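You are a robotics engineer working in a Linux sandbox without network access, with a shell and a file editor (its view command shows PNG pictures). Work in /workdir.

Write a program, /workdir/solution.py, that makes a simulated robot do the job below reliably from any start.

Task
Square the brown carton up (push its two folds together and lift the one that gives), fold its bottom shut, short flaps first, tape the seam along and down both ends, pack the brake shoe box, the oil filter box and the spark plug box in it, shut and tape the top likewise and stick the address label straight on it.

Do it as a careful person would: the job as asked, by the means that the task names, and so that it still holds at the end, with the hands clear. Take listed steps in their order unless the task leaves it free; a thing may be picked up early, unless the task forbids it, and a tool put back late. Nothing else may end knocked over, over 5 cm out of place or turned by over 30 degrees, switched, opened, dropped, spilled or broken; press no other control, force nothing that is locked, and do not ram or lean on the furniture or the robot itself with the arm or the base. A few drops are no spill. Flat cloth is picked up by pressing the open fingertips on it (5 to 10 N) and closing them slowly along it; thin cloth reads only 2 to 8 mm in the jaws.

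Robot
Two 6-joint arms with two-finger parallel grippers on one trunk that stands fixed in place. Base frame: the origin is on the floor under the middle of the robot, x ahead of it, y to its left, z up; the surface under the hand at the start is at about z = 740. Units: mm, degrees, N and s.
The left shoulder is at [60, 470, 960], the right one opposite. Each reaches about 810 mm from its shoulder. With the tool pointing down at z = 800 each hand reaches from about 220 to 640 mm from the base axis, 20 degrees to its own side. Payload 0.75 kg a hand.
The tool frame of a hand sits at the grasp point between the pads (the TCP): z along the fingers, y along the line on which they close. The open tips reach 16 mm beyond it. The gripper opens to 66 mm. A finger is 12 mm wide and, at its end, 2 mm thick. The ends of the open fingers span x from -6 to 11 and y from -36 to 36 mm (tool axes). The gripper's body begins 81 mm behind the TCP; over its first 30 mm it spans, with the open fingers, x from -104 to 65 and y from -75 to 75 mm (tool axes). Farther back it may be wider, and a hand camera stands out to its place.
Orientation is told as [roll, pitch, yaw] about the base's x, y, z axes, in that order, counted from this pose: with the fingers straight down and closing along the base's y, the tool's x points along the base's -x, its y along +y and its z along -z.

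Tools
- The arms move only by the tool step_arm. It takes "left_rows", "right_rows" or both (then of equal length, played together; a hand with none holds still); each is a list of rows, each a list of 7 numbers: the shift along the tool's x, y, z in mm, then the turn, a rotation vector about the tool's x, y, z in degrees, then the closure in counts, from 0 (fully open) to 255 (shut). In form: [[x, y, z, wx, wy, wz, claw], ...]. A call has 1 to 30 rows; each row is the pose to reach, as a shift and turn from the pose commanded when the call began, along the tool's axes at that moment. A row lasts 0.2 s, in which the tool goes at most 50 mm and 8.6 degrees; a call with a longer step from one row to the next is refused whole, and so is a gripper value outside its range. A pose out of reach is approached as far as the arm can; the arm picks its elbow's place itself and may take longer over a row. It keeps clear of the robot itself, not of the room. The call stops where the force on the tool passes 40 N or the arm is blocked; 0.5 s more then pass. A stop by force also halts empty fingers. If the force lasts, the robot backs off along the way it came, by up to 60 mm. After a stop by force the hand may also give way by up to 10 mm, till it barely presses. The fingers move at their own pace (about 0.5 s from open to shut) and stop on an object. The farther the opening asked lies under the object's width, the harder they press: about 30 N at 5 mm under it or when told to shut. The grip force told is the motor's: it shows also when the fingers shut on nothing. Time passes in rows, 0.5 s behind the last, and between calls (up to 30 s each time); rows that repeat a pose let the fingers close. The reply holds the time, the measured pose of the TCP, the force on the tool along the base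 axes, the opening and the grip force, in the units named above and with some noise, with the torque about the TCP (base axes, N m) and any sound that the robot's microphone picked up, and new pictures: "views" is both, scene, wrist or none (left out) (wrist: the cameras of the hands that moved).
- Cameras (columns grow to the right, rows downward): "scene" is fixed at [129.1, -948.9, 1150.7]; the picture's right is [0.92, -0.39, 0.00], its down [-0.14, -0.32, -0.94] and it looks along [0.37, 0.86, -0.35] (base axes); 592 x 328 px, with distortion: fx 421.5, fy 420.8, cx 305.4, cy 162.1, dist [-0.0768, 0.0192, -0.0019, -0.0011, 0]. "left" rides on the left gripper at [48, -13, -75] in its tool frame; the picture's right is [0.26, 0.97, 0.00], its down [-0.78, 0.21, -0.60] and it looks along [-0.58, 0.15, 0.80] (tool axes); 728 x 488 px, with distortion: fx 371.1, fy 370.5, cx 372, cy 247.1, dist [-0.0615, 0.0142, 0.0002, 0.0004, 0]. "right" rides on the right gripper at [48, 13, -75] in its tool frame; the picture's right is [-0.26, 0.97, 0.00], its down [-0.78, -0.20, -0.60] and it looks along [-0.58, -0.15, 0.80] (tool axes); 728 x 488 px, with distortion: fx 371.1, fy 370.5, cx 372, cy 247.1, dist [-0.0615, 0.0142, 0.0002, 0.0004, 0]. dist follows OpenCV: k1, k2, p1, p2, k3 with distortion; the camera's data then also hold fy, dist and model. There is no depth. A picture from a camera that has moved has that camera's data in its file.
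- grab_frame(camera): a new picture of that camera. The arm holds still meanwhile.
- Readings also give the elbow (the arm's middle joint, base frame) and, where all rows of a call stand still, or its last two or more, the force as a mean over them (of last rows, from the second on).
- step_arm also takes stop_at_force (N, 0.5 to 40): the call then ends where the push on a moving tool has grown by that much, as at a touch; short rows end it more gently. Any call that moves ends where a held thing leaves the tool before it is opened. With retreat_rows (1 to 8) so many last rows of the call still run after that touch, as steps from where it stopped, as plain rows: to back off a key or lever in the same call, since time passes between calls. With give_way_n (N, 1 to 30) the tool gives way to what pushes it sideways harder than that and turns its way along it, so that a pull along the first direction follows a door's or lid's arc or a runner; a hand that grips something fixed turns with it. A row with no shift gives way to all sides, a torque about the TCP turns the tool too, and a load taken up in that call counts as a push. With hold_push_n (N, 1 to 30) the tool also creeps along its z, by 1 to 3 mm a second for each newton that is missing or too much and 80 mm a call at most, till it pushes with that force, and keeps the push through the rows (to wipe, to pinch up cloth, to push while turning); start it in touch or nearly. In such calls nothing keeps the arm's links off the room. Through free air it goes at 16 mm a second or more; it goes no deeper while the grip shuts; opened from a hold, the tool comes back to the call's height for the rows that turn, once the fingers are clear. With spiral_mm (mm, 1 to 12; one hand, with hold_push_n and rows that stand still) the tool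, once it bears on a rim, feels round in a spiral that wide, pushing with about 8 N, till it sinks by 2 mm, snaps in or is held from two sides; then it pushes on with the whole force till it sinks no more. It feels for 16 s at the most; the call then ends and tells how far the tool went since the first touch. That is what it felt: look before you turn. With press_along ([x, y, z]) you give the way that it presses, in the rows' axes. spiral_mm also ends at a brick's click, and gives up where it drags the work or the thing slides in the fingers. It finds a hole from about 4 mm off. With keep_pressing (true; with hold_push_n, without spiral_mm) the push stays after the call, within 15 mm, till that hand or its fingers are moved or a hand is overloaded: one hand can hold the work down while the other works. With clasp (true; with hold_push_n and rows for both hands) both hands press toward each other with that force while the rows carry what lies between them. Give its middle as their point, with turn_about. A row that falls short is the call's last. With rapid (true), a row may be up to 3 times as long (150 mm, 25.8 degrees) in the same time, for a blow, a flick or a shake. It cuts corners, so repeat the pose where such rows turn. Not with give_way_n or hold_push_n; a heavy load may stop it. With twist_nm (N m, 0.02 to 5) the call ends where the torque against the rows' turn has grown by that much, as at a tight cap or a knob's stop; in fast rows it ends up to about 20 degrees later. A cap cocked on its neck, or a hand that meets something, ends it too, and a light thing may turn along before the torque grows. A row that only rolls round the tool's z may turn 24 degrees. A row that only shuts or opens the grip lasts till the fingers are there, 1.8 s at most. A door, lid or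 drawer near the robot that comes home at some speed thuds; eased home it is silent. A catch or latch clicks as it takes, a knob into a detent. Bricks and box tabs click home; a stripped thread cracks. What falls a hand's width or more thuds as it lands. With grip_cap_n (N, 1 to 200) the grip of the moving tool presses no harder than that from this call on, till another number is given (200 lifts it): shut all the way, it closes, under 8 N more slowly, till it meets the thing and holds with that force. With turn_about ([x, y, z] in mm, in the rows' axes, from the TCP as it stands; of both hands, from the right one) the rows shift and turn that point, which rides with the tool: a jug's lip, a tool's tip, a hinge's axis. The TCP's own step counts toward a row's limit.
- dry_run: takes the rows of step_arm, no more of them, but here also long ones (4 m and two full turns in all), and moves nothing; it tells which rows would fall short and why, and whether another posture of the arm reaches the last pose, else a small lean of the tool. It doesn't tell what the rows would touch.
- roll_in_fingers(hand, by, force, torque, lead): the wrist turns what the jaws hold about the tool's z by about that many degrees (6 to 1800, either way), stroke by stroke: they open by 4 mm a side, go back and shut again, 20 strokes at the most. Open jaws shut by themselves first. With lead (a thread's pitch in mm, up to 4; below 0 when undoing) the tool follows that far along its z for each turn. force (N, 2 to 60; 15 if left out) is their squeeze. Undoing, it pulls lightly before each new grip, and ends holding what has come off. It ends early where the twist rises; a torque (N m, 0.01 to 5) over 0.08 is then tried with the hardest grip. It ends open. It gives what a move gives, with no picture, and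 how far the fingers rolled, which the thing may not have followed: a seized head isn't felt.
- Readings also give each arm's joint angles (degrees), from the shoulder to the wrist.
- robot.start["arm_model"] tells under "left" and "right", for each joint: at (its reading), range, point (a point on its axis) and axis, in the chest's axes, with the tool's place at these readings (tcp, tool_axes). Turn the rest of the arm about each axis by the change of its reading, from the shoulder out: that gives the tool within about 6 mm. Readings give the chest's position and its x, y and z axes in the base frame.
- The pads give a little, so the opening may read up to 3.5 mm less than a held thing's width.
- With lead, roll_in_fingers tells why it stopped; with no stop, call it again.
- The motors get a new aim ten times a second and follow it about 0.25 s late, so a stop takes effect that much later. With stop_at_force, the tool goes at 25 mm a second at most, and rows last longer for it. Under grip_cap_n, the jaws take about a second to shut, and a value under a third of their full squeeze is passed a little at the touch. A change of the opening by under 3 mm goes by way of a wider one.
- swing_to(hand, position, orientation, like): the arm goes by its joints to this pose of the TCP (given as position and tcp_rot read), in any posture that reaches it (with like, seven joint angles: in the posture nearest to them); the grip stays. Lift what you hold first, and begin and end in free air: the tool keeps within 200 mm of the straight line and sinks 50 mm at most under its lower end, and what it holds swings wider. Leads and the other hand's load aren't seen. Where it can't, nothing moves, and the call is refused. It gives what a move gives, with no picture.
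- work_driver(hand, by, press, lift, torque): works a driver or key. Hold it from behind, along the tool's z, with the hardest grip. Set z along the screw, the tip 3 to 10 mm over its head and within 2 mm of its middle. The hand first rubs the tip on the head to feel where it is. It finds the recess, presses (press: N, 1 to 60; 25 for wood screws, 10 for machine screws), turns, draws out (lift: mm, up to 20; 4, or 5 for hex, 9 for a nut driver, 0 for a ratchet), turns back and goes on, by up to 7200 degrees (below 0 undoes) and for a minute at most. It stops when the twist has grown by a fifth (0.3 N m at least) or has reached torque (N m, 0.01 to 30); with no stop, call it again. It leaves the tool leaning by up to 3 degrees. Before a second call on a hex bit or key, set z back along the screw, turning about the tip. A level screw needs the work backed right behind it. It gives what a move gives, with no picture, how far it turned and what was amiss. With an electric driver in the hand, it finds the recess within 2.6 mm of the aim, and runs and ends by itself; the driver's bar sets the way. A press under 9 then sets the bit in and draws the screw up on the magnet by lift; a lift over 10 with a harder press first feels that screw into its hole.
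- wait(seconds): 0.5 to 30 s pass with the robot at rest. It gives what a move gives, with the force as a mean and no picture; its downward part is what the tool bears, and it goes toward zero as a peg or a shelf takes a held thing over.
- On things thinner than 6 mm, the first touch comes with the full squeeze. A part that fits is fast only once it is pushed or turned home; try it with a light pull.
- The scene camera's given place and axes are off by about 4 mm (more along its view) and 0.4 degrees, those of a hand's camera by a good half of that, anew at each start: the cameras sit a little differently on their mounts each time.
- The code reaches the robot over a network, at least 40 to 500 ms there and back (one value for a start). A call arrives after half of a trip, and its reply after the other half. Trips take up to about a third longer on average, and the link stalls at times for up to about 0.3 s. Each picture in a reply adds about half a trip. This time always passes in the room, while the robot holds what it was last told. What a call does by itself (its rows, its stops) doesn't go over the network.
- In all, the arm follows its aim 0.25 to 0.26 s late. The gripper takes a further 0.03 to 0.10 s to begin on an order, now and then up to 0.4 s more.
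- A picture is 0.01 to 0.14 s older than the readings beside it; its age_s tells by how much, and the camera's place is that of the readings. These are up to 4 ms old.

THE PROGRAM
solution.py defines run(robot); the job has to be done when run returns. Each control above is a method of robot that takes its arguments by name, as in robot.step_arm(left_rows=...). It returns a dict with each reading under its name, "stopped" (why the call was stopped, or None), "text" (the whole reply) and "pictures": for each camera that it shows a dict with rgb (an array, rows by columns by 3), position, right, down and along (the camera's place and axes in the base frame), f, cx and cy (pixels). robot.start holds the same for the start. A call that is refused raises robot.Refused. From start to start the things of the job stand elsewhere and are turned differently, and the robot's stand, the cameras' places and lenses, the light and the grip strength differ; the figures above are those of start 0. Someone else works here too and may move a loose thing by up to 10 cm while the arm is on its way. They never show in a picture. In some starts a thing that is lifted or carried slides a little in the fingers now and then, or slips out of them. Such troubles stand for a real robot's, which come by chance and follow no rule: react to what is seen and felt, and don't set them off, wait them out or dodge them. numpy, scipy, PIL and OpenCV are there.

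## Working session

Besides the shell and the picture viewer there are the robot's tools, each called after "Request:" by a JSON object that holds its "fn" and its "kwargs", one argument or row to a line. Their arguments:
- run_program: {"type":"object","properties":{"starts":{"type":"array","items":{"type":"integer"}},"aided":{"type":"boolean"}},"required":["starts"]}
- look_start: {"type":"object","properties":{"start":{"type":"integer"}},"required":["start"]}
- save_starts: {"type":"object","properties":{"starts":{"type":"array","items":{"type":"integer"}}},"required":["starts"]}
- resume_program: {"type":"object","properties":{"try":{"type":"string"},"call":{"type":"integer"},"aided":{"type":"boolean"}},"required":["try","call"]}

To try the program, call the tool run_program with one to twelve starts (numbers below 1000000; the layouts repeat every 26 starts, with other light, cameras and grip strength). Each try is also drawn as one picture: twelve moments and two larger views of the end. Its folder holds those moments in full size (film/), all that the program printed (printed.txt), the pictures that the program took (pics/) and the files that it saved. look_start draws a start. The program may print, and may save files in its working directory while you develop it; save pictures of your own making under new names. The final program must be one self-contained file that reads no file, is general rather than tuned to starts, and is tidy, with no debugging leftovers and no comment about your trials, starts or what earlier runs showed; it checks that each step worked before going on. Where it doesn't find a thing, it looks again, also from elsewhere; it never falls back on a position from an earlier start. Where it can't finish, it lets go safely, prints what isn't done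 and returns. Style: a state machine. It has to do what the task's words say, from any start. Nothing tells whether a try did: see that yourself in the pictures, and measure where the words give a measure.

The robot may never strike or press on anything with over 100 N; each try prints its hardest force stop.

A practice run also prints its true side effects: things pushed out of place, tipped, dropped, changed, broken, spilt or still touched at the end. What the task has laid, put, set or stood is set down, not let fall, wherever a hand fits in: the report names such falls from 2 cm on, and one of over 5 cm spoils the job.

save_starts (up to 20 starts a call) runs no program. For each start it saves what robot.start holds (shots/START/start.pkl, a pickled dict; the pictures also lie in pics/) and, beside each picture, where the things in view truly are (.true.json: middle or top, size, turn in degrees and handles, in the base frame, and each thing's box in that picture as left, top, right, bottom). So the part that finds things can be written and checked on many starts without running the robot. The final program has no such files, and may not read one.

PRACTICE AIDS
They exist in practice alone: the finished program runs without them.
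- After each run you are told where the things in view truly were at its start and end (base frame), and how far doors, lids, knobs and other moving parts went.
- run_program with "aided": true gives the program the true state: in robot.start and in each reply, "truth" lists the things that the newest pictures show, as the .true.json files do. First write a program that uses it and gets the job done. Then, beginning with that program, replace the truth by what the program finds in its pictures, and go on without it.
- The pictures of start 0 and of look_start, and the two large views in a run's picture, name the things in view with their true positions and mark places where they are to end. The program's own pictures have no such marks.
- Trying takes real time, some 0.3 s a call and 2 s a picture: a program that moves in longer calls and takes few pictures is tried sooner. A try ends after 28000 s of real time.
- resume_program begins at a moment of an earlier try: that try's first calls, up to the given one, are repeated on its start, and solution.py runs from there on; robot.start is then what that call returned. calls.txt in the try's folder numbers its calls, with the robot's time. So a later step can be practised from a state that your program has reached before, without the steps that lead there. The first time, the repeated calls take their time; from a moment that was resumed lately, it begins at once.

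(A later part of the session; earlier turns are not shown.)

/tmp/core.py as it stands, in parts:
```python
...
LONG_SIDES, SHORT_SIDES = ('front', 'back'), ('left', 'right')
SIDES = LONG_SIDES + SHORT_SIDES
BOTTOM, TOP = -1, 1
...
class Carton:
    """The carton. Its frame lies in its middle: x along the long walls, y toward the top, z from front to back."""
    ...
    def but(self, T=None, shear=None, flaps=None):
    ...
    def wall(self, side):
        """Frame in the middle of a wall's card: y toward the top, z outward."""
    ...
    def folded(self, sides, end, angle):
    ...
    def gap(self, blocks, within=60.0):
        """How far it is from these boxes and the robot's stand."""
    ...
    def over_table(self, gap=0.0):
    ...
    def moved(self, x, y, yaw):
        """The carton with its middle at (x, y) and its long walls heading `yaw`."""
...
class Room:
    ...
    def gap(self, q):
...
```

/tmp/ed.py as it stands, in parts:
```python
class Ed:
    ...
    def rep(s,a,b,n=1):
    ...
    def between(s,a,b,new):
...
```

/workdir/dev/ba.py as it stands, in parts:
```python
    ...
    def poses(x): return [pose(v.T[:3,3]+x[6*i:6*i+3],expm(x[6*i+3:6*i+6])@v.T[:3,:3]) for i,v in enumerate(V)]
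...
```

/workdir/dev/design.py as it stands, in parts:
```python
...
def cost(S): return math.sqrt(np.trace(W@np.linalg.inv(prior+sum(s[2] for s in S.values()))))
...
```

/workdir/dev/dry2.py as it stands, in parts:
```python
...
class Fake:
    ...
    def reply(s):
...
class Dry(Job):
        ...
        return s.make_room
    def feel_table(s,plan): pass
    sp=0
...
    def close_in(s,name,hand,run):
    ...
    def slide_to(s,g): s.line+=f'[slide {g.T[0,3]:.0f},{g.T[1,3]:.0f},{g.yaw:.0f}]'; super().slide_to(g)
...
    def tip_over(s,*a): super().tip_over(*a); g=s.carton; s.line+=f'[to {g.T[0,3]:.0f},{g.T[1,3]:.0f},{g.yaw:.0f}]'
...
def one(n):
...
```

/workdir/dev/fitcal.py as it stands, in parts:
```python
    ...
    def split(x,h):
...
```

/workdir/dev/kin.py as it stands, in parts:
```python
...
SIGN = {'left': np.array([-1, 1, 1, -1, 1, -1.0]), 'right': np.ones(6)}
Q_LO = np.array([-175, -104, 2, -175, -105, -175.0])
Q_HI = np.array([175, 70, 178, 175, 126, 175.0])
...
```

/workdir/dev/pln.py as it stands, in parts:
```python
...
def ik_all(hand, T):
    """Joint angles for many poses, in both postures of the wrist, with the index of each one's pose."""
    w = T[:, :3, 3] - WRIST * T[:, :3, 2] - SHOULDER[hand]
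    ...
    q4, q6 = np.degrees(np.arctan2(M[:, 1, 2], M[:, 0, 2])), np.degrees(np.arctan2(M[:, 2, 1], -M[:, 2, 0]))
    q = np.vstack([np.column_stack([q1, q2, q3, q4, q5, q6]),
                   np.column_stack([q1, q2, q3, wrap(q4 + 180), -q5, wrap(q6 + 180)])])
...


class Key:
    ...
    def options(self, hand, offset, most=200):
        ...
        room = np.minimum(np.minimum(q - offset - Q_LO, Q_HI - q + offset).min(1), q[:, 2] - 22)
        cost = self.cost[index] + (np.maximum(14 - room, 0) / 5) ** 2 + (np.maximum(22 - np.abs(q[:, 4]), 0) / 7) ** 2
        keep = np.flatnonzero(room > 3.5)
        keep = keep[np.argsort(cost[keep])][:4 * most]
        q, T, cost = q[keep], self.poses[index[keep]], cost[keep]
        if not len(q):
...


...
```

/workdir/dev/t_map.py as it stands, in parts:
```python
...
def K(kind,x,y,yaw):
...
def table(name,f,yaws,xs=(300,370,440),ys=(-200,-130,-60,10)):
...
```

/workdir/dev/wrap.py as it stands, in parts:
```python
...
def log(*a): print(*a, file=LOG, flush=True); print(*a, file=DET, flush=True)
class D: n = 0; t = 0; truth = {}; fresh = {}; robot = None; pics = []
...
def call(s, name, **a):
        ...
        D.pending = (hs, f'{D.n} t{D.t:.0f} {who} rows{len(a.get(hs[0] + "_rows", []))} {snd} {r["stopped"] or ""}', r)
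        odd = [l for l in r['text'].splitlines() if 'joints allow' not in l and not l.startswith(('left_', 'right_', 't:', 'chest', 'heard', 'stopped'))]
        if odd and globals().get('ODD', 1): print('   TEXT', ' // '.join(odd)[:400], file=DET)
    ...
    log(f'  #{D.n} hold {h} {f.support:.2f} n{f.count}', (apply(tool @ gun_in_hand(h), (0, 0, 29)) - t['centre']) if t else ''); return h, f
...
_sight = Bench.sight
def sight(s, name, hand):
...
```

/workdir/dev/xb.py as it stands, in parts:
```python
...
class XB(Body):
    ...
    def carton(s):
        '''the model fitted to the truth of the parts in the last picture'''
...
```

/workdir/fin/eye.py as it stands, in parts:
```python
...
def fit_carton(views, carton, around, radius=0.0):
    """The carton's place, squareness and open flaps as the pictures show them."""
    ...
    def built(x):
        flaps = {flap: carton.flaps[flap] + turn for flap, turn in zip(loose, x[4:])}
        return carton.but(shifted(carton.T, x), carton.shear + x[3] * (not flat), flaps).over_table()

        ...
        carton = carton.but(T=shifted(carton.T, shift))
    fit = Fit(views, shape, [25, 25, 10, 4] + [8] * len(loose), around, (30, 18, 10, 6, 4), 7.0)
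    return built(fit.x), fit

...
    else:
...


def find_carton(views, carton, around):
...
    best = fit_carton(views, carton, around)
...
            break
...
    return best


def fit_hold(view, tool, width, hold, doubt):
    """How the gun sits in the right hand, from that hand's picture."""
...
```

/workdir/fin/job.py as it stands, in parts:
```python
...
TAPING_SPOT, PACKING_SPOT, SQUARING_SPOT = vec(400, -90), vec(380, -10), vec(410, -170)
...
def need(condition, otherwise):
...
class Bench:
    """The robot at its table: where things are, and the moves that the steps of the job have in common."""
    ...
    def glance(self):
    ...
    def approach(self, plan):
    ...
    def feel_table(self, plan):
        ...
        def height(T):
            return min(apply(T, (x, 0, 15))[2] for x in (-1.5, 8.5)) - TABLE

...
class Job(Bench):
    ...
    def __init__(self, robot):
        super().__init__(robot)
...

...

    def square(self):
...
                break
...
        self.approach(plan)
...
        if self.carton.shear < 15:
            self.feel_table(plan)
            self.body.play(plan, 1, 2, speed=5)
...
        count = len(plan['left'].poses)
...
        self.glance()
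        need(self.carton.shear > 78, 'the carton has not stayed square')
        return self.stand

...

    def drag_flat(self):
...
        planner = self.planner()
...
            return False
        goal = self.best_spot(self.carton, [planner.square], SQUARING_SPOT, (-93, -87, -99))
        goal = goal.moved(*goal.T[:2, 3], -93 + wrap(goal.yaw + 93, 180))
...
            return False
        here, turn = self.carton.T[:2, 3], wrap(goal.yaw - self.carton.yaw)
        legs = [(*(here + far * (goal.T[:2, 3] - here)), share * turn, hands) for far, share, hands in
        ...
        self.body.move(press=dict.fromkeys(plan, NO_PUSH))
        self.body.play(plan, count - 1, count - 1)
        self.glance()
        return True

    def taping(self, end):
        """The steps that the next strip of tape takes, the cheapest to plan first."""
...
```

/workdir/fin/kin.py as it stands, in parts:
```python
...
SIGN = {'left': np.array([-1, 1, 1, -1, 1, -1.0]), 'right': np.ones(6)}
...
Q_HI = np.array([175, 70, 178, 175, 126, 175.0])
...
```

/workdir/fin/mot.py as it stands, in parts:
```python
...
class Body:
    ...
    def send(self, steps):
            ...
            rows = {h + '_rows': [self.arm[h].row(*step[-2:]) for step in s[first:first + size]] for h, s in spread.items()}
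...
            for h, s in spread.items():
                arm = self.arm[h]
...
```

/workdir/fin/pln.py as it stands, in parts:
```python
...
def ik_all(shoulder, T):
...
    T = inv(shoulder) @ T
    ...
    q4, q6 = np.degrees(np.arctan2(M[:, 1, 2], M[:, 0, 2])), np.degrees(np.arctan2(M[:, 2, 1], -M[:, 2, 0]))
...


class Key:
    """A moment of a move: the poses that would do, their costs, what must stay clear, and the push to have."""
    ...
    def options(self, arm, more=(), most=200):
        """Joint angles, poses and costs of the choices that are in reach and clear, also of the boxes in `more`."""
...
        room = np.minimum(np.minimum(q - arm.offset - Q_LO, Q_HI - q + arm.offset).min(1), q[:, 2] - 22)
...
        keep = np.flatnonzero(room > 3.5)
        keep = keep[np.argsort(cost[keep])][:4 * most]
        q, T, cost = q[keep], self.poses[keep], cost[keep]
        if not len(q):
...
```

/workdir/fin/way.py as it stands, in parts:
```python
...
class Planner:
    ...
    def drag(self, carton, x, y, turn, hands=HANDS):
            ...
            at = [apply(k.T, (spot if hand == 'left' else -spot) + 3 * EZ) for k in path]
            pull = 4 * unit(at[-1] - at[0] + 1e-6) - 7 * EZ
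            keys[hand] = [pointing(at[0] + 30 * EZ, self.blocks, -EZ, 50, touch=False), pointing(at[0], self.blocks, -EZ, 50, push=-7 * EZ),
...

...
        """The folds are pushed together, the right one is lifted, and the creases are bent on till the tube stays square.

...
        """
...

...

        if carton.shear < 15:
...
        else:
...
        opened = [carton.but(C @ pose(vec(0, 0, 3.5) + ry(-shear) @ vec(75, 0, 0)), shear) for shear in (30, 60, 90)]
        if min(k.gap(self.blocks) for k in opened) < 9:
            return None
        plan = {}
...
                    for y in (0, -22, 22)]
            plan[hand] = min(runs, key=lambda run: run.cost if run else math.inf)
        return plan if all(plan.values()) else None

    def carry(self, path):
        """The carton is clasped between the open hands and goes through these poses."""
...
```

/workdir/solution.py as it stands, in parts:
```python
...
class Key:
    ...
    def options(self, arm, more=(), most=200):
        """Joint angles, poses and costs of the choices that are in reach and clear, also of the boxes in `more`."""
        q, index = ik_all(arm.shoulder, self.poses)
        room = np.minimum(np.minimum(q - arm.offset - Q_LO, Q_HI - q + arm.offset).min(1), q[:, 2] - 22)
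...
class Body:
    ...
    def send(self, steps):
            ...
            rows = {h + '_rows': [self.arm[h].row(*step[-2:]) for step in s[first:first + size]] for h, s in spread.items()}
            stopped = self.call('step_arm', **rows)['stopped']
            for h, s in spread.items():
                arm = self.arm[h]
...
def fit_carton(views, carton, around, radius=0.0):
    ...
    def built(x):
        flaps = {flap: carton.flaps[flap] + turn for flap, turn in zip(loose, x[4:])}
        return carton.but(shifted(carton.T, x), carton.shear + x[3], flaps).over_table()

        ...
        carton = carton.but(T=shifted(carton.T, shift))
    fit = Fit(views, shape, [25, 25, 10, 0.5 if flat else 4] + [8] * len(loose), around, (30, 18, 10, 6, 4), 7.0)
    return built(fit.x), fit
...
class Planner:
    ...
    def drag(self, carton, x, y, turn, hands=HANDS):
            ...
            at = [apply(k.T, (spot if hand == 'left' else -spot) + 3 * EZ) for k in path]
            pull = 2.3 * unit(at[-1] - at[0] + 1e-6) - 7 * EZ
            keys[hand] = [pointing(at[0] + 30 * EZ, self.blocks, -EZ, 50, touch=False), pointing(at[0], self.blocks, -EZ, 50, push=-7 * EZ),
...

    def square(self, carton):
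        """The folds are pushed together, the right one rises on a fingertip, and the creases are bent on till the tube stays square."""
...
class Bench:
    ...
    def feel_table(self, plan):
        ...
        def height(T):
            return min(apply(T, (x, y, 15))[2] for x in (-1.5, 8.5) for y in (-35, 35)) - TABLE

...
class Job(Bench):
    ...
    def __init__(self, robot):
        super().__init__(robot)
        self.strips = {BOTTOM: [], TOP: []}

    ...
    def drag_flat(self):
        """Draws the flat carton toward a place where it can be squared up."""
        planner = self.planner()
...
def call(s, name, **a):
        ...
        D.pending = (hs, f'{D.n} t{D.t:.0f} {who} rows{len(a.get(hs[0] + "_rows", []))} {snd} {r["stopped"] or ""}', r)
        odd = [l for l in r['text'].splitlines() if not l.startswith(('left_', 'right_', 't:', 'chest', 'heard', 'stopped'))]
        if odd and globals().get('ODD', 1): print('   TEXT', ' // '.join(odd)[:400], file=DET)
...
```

```bash
cd /workdir/dev
sed -n 119,164p ../fin/kin.py
python3 - <<'E'
from ed import Ed
with Ed('kin.py') as e: e.rep("Q_LO = np.array([-175, -104, 2, -175, -105, -175.0])","Q_LO = np.array([-175, -104, 2, -175, 7, -175.0])")
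with Ed('pln.py') as e:
    e.rep('''"""Joint angles for many poses, in both postures of the wrist, with the index of each one's pose."""''','''"""Joint angles for many poses."""''')
    e.between("    q = np.vstack([np.column_stack([q1","class Key:","    return np.column_stack([q1, q2, q3, q4, q5, q6])\n\n\n")
    e.rep("q, index = ik_all(arm.shoulder, self.poses)","q = ik_all(arm.shoulder, self.poses)")
    e.rep("cost = self.cost[index] + (np.maximum(14 - room, 0) / 5) ** 2 + (np.maximum(22 - np.abs(q[:, 4]), 0) / 7) ** 2","cost = self.cost + (np.maximum(14 - room, 0) / 5) ** 2")
    e.rep("self.poses[index[keep]]","self.poses[keep]")
with Ed('mot.py') as e:
    e.rep("            stopped = self.call('step_arm', **rows)['stopped']\n","            reply = self.call('step_arm', **rows)\n            stopped = reply['stopped'] or 'out of reach' in reply['text'] and 'a pose was out of reach'\n")
with Ed('way.py') as e:
    e.between("    def square(self, carton):","    def carry(self, path):",'''    def square(self, carton, squeeze=9.0):
        """The folds are pushed together, the right one is lifted, and the creases are bent on till the tube stays square.

        The squeeze opens the carton only if it bears low on the left fold and high on the right one.
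        """
        C = pose((*carton.wall('front')[:2, 3], TABLE), rz(carton.yaw)) @ pose(-7 * EX * (carton.shear < 15))

        def right(angle, outward=0.0, push=0.0):
            on_wall = vec(np.interp(angle, (2, 30, 64), (151.6, 148.7, 140)), 0, np.interp(angle, (30, 64), (-5.3, -2.5)))
            return vec(110 + outward, 0, 3.5) + ry(-angle) @ on_wall, np.interp(angle, (18, 30, 54, 75), (8, 18, 48, 58)), push

        if carton.shear < 15:
            stages = ((2, 24, squeeze), (9, 24, squeeze), (18, 24, squeeze), (30, 28, 4), (42, 35, 1.5), (54, 43, 0))
            pairs = [((vec(-116, 0, 30), 24, 0), (vec(279, 0, 30), 8, 0)), ((vec(-112, 0, 4), 24, 0), right(2, 16)),
                     *[((vec(-110, 0, 3.3 + (tilt - 24) / 8), tilt, push), right(angle, 0, push)) for angle, tilt, push in stages]]
        else:
            pairs = [((vec(-135, 0, 30), 43, 0), right(carton.shear, 35)), ((vec(-113, 0, 6), 43, 0), right(carton.shear))]
        pairs += [((vec(-113, 0, 6), 43, 0), right(angle)) for angle in (64, 75, 86) if angle > carton.shear]
        pairs += [((vec(110, 0, 5) + ry(tip) @ vec(-222, 0, 0), 43 + tip / 3, 0), right(92)) for tip in (0, 12, 24, 36, 46, 28, 12, 0)]
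        pairs += [((vec(-135, 0, 9), 43, 0), right(92, 35)), ((vec(-150, 0, 50), 35, 0), (vec(165, 0, 170), 58, 0))]
        opened = [carton.but(C @ pose(vec(0, 0, 3.5) + ry(-shear) @ vec(75, 0, 0)), shear) for shear in (30, 60, 90)]
        if min(k.gap(self.blocks) for k in opened) < 9:
            return None
        plan = {}
        for hand, sign, stages in zip(HANDS, (1, -1), zip(*pairs)):
            runs = [choose(self.arm[hand], [Key(C @ tip_at(at + y * EY, ry(-sign * tilt) @ -EZ, sign * EY, vec(-1.5, 0, 15)), self.blocks,
                                                abs(y) / 150, OPEN - abs(y), push=sign * push * C[:3, 0]) for at, tilt, push in stages])
                    for y in (0, -22, 22)]
            plan[hand] = min(runs, key=lambda run: run.cost if run else math.inf)
        return plan if all(plan.values()) else None

''')
    e.rep("pull = 2.3 * unit(","pull = 4 * unit(")
with Ed('eye.py') as e:
    e.between("def find_carton(","def fit_hold(",'''def other_ways(carton):
    """The carton opened by other amounts while its flaps are straight, and tipped on other sides once it is square."""
    front = pose(carton.wall('front')[:3, 3], rz(carton.yaw))
    if carton.T[2, 2] > 0.9:
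        yield from (Carton(front @ pose(ry(-shear) @ vec(75, 0, 0)), shear) for shear in (2, 88, 30, 60))
    else:
        yield carton
    if carton.shear > 60:
        yield from (carton.but(carton.T @ pose(0 * EX, expm(tip))) for tip in (90 * EX, -90 * EX, 90 * EY, -90 * EY, 180 * EX))


def find_carton(views, carton, around):
    """The carton where it is thought to be, else wherever it has got to and however it has come to lie."""
    best = fit_carton(views, carton, around)
    for way in other_ways(carton):
        if best[1].support > 0.66:
            break
        best = max(best, fit_carton(views, way.over_table(), around, 150), key=lambda pair: pair[1].support * math.sqrt(pair[1].count))
    return best


''')
    e.rep("carton.shear + x[3], flaps)","carton.shear + x[3] * (not flat), flaps)")
    e.rep("[25, 25, 10, 0.5 if flat else 4]","[25, 25, 10, 4]")
with Ed('job.py') as e:
    e.between("    def square(self):","    def drag_flat(self):",'''    def square(self):
        for _ in range(4):
            if self.carton.shear > 15 or not self.drag_flat():
                break
        plan = self.planner().square(self.carton, self.squeeze)
        self.approach(plan)
        self.body.play(plan, 1, 1, speed=6)
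        if self.carton.shear < 15:
            self.feel_table(plan)
            self.body.play(plan, 1, 2, speed=5)
            flat = self.span()
            self.body.play(plan, 3, 5, speed=5)
            if not 5 < flat - self.span() < 28:
                self.body.move({hand: run.poses[2] for hand, run in plan.items()}, dict.fromkeys(HANDS, NO_PUSH))
                self.body.move({hand: run.poses[1::-1] for hand, run in plan.items()})
                self.squeeze += 4
                raise Trouble('the carton has not opened')
        count = len(plan['left'].poses)
        self.body.play(plan, 6 if self.carton.shear < 15 else 2, count - 6, speed=7, hold=6)
        self.body.play(plan, count - 5, count - 1, speed=9)
        self.carton = Carton(pose(self.carton.wall('front')[:3, 3], rz(self.carton.yaw)) @ pose((-7, 0, 75)), 88).over_table()
        self.glance()
        need(self.carton.shear > 78, 'the carton has not stayed square')
        return self.stand

    def span(self):
        """The distance between the fingertips of the two hands."""
        return np.linalg.norm(np.subtract(*(apply(arm.actual, (-1.5, 0, 15)) for arm in self.arm.values())))

''')
    e.between('''        """Draws the flat carton toward a place''',"        here, turn = self.carton",'''        """Draws the flat carton toward a better place for squaring it up; tells whether there was one."""
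        planner = self.planner()
        now = cost_of(planner.square(self.carton)) + abs(self.carton.yaw + 93) / 2
        if now < 25:
            return False
        goal = self.best_spot(self.carton, [planner.square], SQUARING_SPOT, (-93, -87, -99))
        goal = goal.moved(*goal.T[:2, 3], -93 + wrap(goal.yaw + 93, 180))
        if now < cost_of(planner.square(goal)) + 20:
            return False
''')
    e.rep('''        self.body.play(plan, count - 1, count - 1)
        self.glance()

    def taping''','''        self.body.play(plan, count - 1, count - 1)
        self.glance()
        return True

    def taping''')
    e.rep("        self.strips = {BOTTOM: [], TOP: []}","        self.strips, self.squeeze = {BOTTOM: [], TOP: []}, 9.0")
    e.rep(" for x in (-1.5, 8.5) for y in (-35, 35)) - TABLE"," for x in (-1.5, 8.5)) - TABLE"); e.rep("apply(T, (x, y, 15))[2]","apply(T, (x, 0, 15))[2]")
with Ed('../dev/wrap.py') as e:
    e.rep("if not l.startswith(('left_',","if 'joints allow' not in l and not l.startswith(('left_',")
    e.rep("_sight = Bench.sight","_span = Job.span\ndef span(s):\n    r = _span(s); log(f'  #{D.n} span {r:.1f}'); return r\nJob.span = span\n_sight = Bench.sight")
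with Ed('../dev/dry2.py') as e:
    e.rep("    def feel_table(s,plan): pass","    def feel_table(s,plan): pass\n    sp=0\n    def span(s): s.sp-=12; return s.sp")
    e.rep("    def drag_flat(s): super().drag_flat(); g=s.carton; s.line+=f'[drag {g.T[0,3]:.0f},{g.T[1,3]:.0f},{g.yaw:.0f}]'","    def drag_flat(s): r=super().drag_flat(); g=s.carton; s.line+=f'[drag {g.T[0,3]:.0f},{g.T[1,3]:.0f},{g.yaw:.0f}]'*r; return r")
E
python3 - <<'E'
exec(open('t_map.py').read().split("if __name__")[0])
table('square',lambda x,y,w:P.square(K('flat',x,y,w)),(-75,-90,-105),(330,400,470),(-300,-230,-160,-90))
table('short B',lambda x,y,w:P.short_flaps(K('down',x,y,w),BOTTOM),(-107,))
table('long B',lambda x,y,w:P.long_flaps(K('down',x,y,w).folded(SHORT_SIDES,BOTTOM,88),BOTTOM),(-95,-107))
table('long T',lambda x,y,w:P.long_flaps(K('up',x,y,w).folded(SHORT_SIDES,TOP,88).folded(LONG_SIDES,TOP,-30),TOP),(-95,-107),(340,380,420,460))
table('tape T',lambda x,y,w:P.tape(K('up',x,y,w).folded(SIDES,TOP,90),-55,USUAL_HOLD),(-95,-107),(340,380,420,460))
table('tape B',lambda x,y,w:P.tape(K('down',x,y,w).folded(SIDES,BOTTOM,90),-55,USUAL_HOLD),(-95,-107),(340,380,420,460))
E
```

```text
def ik(shoulder, T, near=None):
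    """Joint angles for a tool pose (the wrist's posture nearest to `near`), or None beyond the arm's length."""
    T = inv(shoulder) @ T
    w = T[:3, 3] - WRIST * T[:3, 2]
    r, d = math.hypot(w[0], w[1]), np.linalg.norm(w)
    c = (d * d - UPPER ** 2 - FORE ** 2) / (2 * UPPER * FORE)
    if abs(c) > 1:
        return None
    bend = math.acos(c)
    q1 = math.degrees(math.atan2(w[1], w[0]))
    q2 = math.degrees(math.atan2(r, w[2]) - math.atan2(FORE * math.sin(bend), UPPER + FORE * c)) - UPPER_BEND
    q3 = math.degrees(bend) + UPPER_BEND
    M = (rz(q1) @ ry(q2 + q3)).T @ T[:3, :3]
    q5 = math.degrees(math.acos(min(1, max(-1, M[2, 2]))))
    q4 = math.degrees(math.atan2(M[1, 2], M[0, 2]))
    q6 = math.degrees(math.atan2(M[2, 1], -M[2, 0]))
    a, b = vec(q1, q2, q3, q4, q5, q6), vec(q1, q2, q3, wrap(q4 + 180), -q5, wrap(q6 + 180))
    if near is None:
        return a
    for q in (a, b):
        q[[3, 5]] = near[[3, 5]] + wrap(q[[3, 5]] - near[[3, 5]])
    return a if np.abs(a - near).sum() <= np.abs(b - near).sum() else b


def slack(q):
    """Degrees left to the nearest joint stop or to the stretched elbow."""
    if q is None:
        return -99.0
    return float(min((q - Q_LO).min(), (Q_HI - q).min(), q[2] - 22))


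def joints(hand, reading):
    return np.delete(np.array(reading[hand + '_joint angles'], float), 2) * SIGN[hand]


def read_pose(hand, reading):
    return pose(reading[hand + '_position'], from_rpy(reading[hand + '_tcp_rot']))


def blend(A, B, s):
    return pose(A[:3, 3] + s * (B[:3, 3] - A[:3, 3]), A[:3, :3] @ expm(s * logm(A[:3, :3].T @ B[:3, :3])))


def apart(A, B):
    return float(np.linalg.norm(A[:3, 3] - B[:3, 3])), float(np.linalg.norm(logm(A[:3, :3].T @ B[:3, :3])))
square
  -75  999  999  999  999 |   43   53   38   29 |  999   19   22   20
  -90   16   20   21   21 |   32   13   14   14 |  999   18   10   10
  -105  999  999  999  999 |  999   29   13   16 |  999  999   45   15
  s/plan 0.14
short B
  -107   34   30   30   30 |   53   31   30   30 |  999   44   31   30
  s/plan 0.4
long B
  -95    5    5    6    7 |    5    6    7   11 |    8    9   15  999
  -107    5    5    5    5 |    5    5    5    6 |   23    7    7   13
  s/plan 0.91
long T
  -95   11   14   20   29 |   12   17   25  999 |   17   24  999  999 |  999  999  999  999
  -107   10   12   15   16 |   10   13   15   20 |   19   15   20   31 |  999   22   32  999
  s/plan 0.69
tape T
  -95    7    8   10   12 |    6    7    9   10 |    6    7    8    9 |    6    6    7    8
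  -107    9   13   16   21 |    8   11   14   18 |    8   10   12   16 |    7    9   11   14
  s/plan 0.05
tape B
  -95  999   10    9   11 |  999   10    8   10 |  999   10    8    9 |  999  999    9    9
  -107  999   12   14   17 |   12   10   12   15 |   10    9   11   14 |    9    8   10   13
  s/plan 0.05
```

```bash
cd /workdir; ls; ls fin dev; wc -l fin/*.py
```

```text
__pycache__
dev
fin
pics
runs
shots
solution.py
start0
view
dev:
ba.py
base.py
build.sh
cal.py
cal0.py
cal1.py
cal2.py
cal3.py
cal4.py
ck.py
ck_state.py
design.py
det.sh
dry.py
dry2.py
e1.py
e1b.py
e_a.py
e_cal.py
e_gun.py
e_gun2.py
e_hand.py
e_s.py
e_sq.py
e_sq2.py
e_sq3.py
e_tape.py
ed.py
fitcal.py
fitsag.py
geo.py
kin.py
lay.py
lib.py
mk.sh
mont.py
mot.py
nose.py
o.sh
obj.py
per.py
pln.py
pt.py
rl.py
sift_test.py
stop.py
t_gun.py
t_gun2.py
t_hold.py
t_hold2.py
t_map.py
t_survey.py
tools.py
truth
vis.py
wrap.py
xb.py
xbot.py
xc.py
xf.py
xg.py
xs.py
zoom.py

fin:
cal.py
eye.py
geo.py
job.py
kin.py
mot.py
obj.py
per.py
pln.py
vis.py
way.py
    23 fin/cal.py
   200 fin/eye.py
   194 fin/geo.py
   652 fin/job.py
   165 fin/kin.py
   229 fin/mot.py
    66 fin/obj.py
   243 fin/per.py
   118 fin/pln.py
    32 fin/vis.py
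   388 fin/way.py
  2310 total
```

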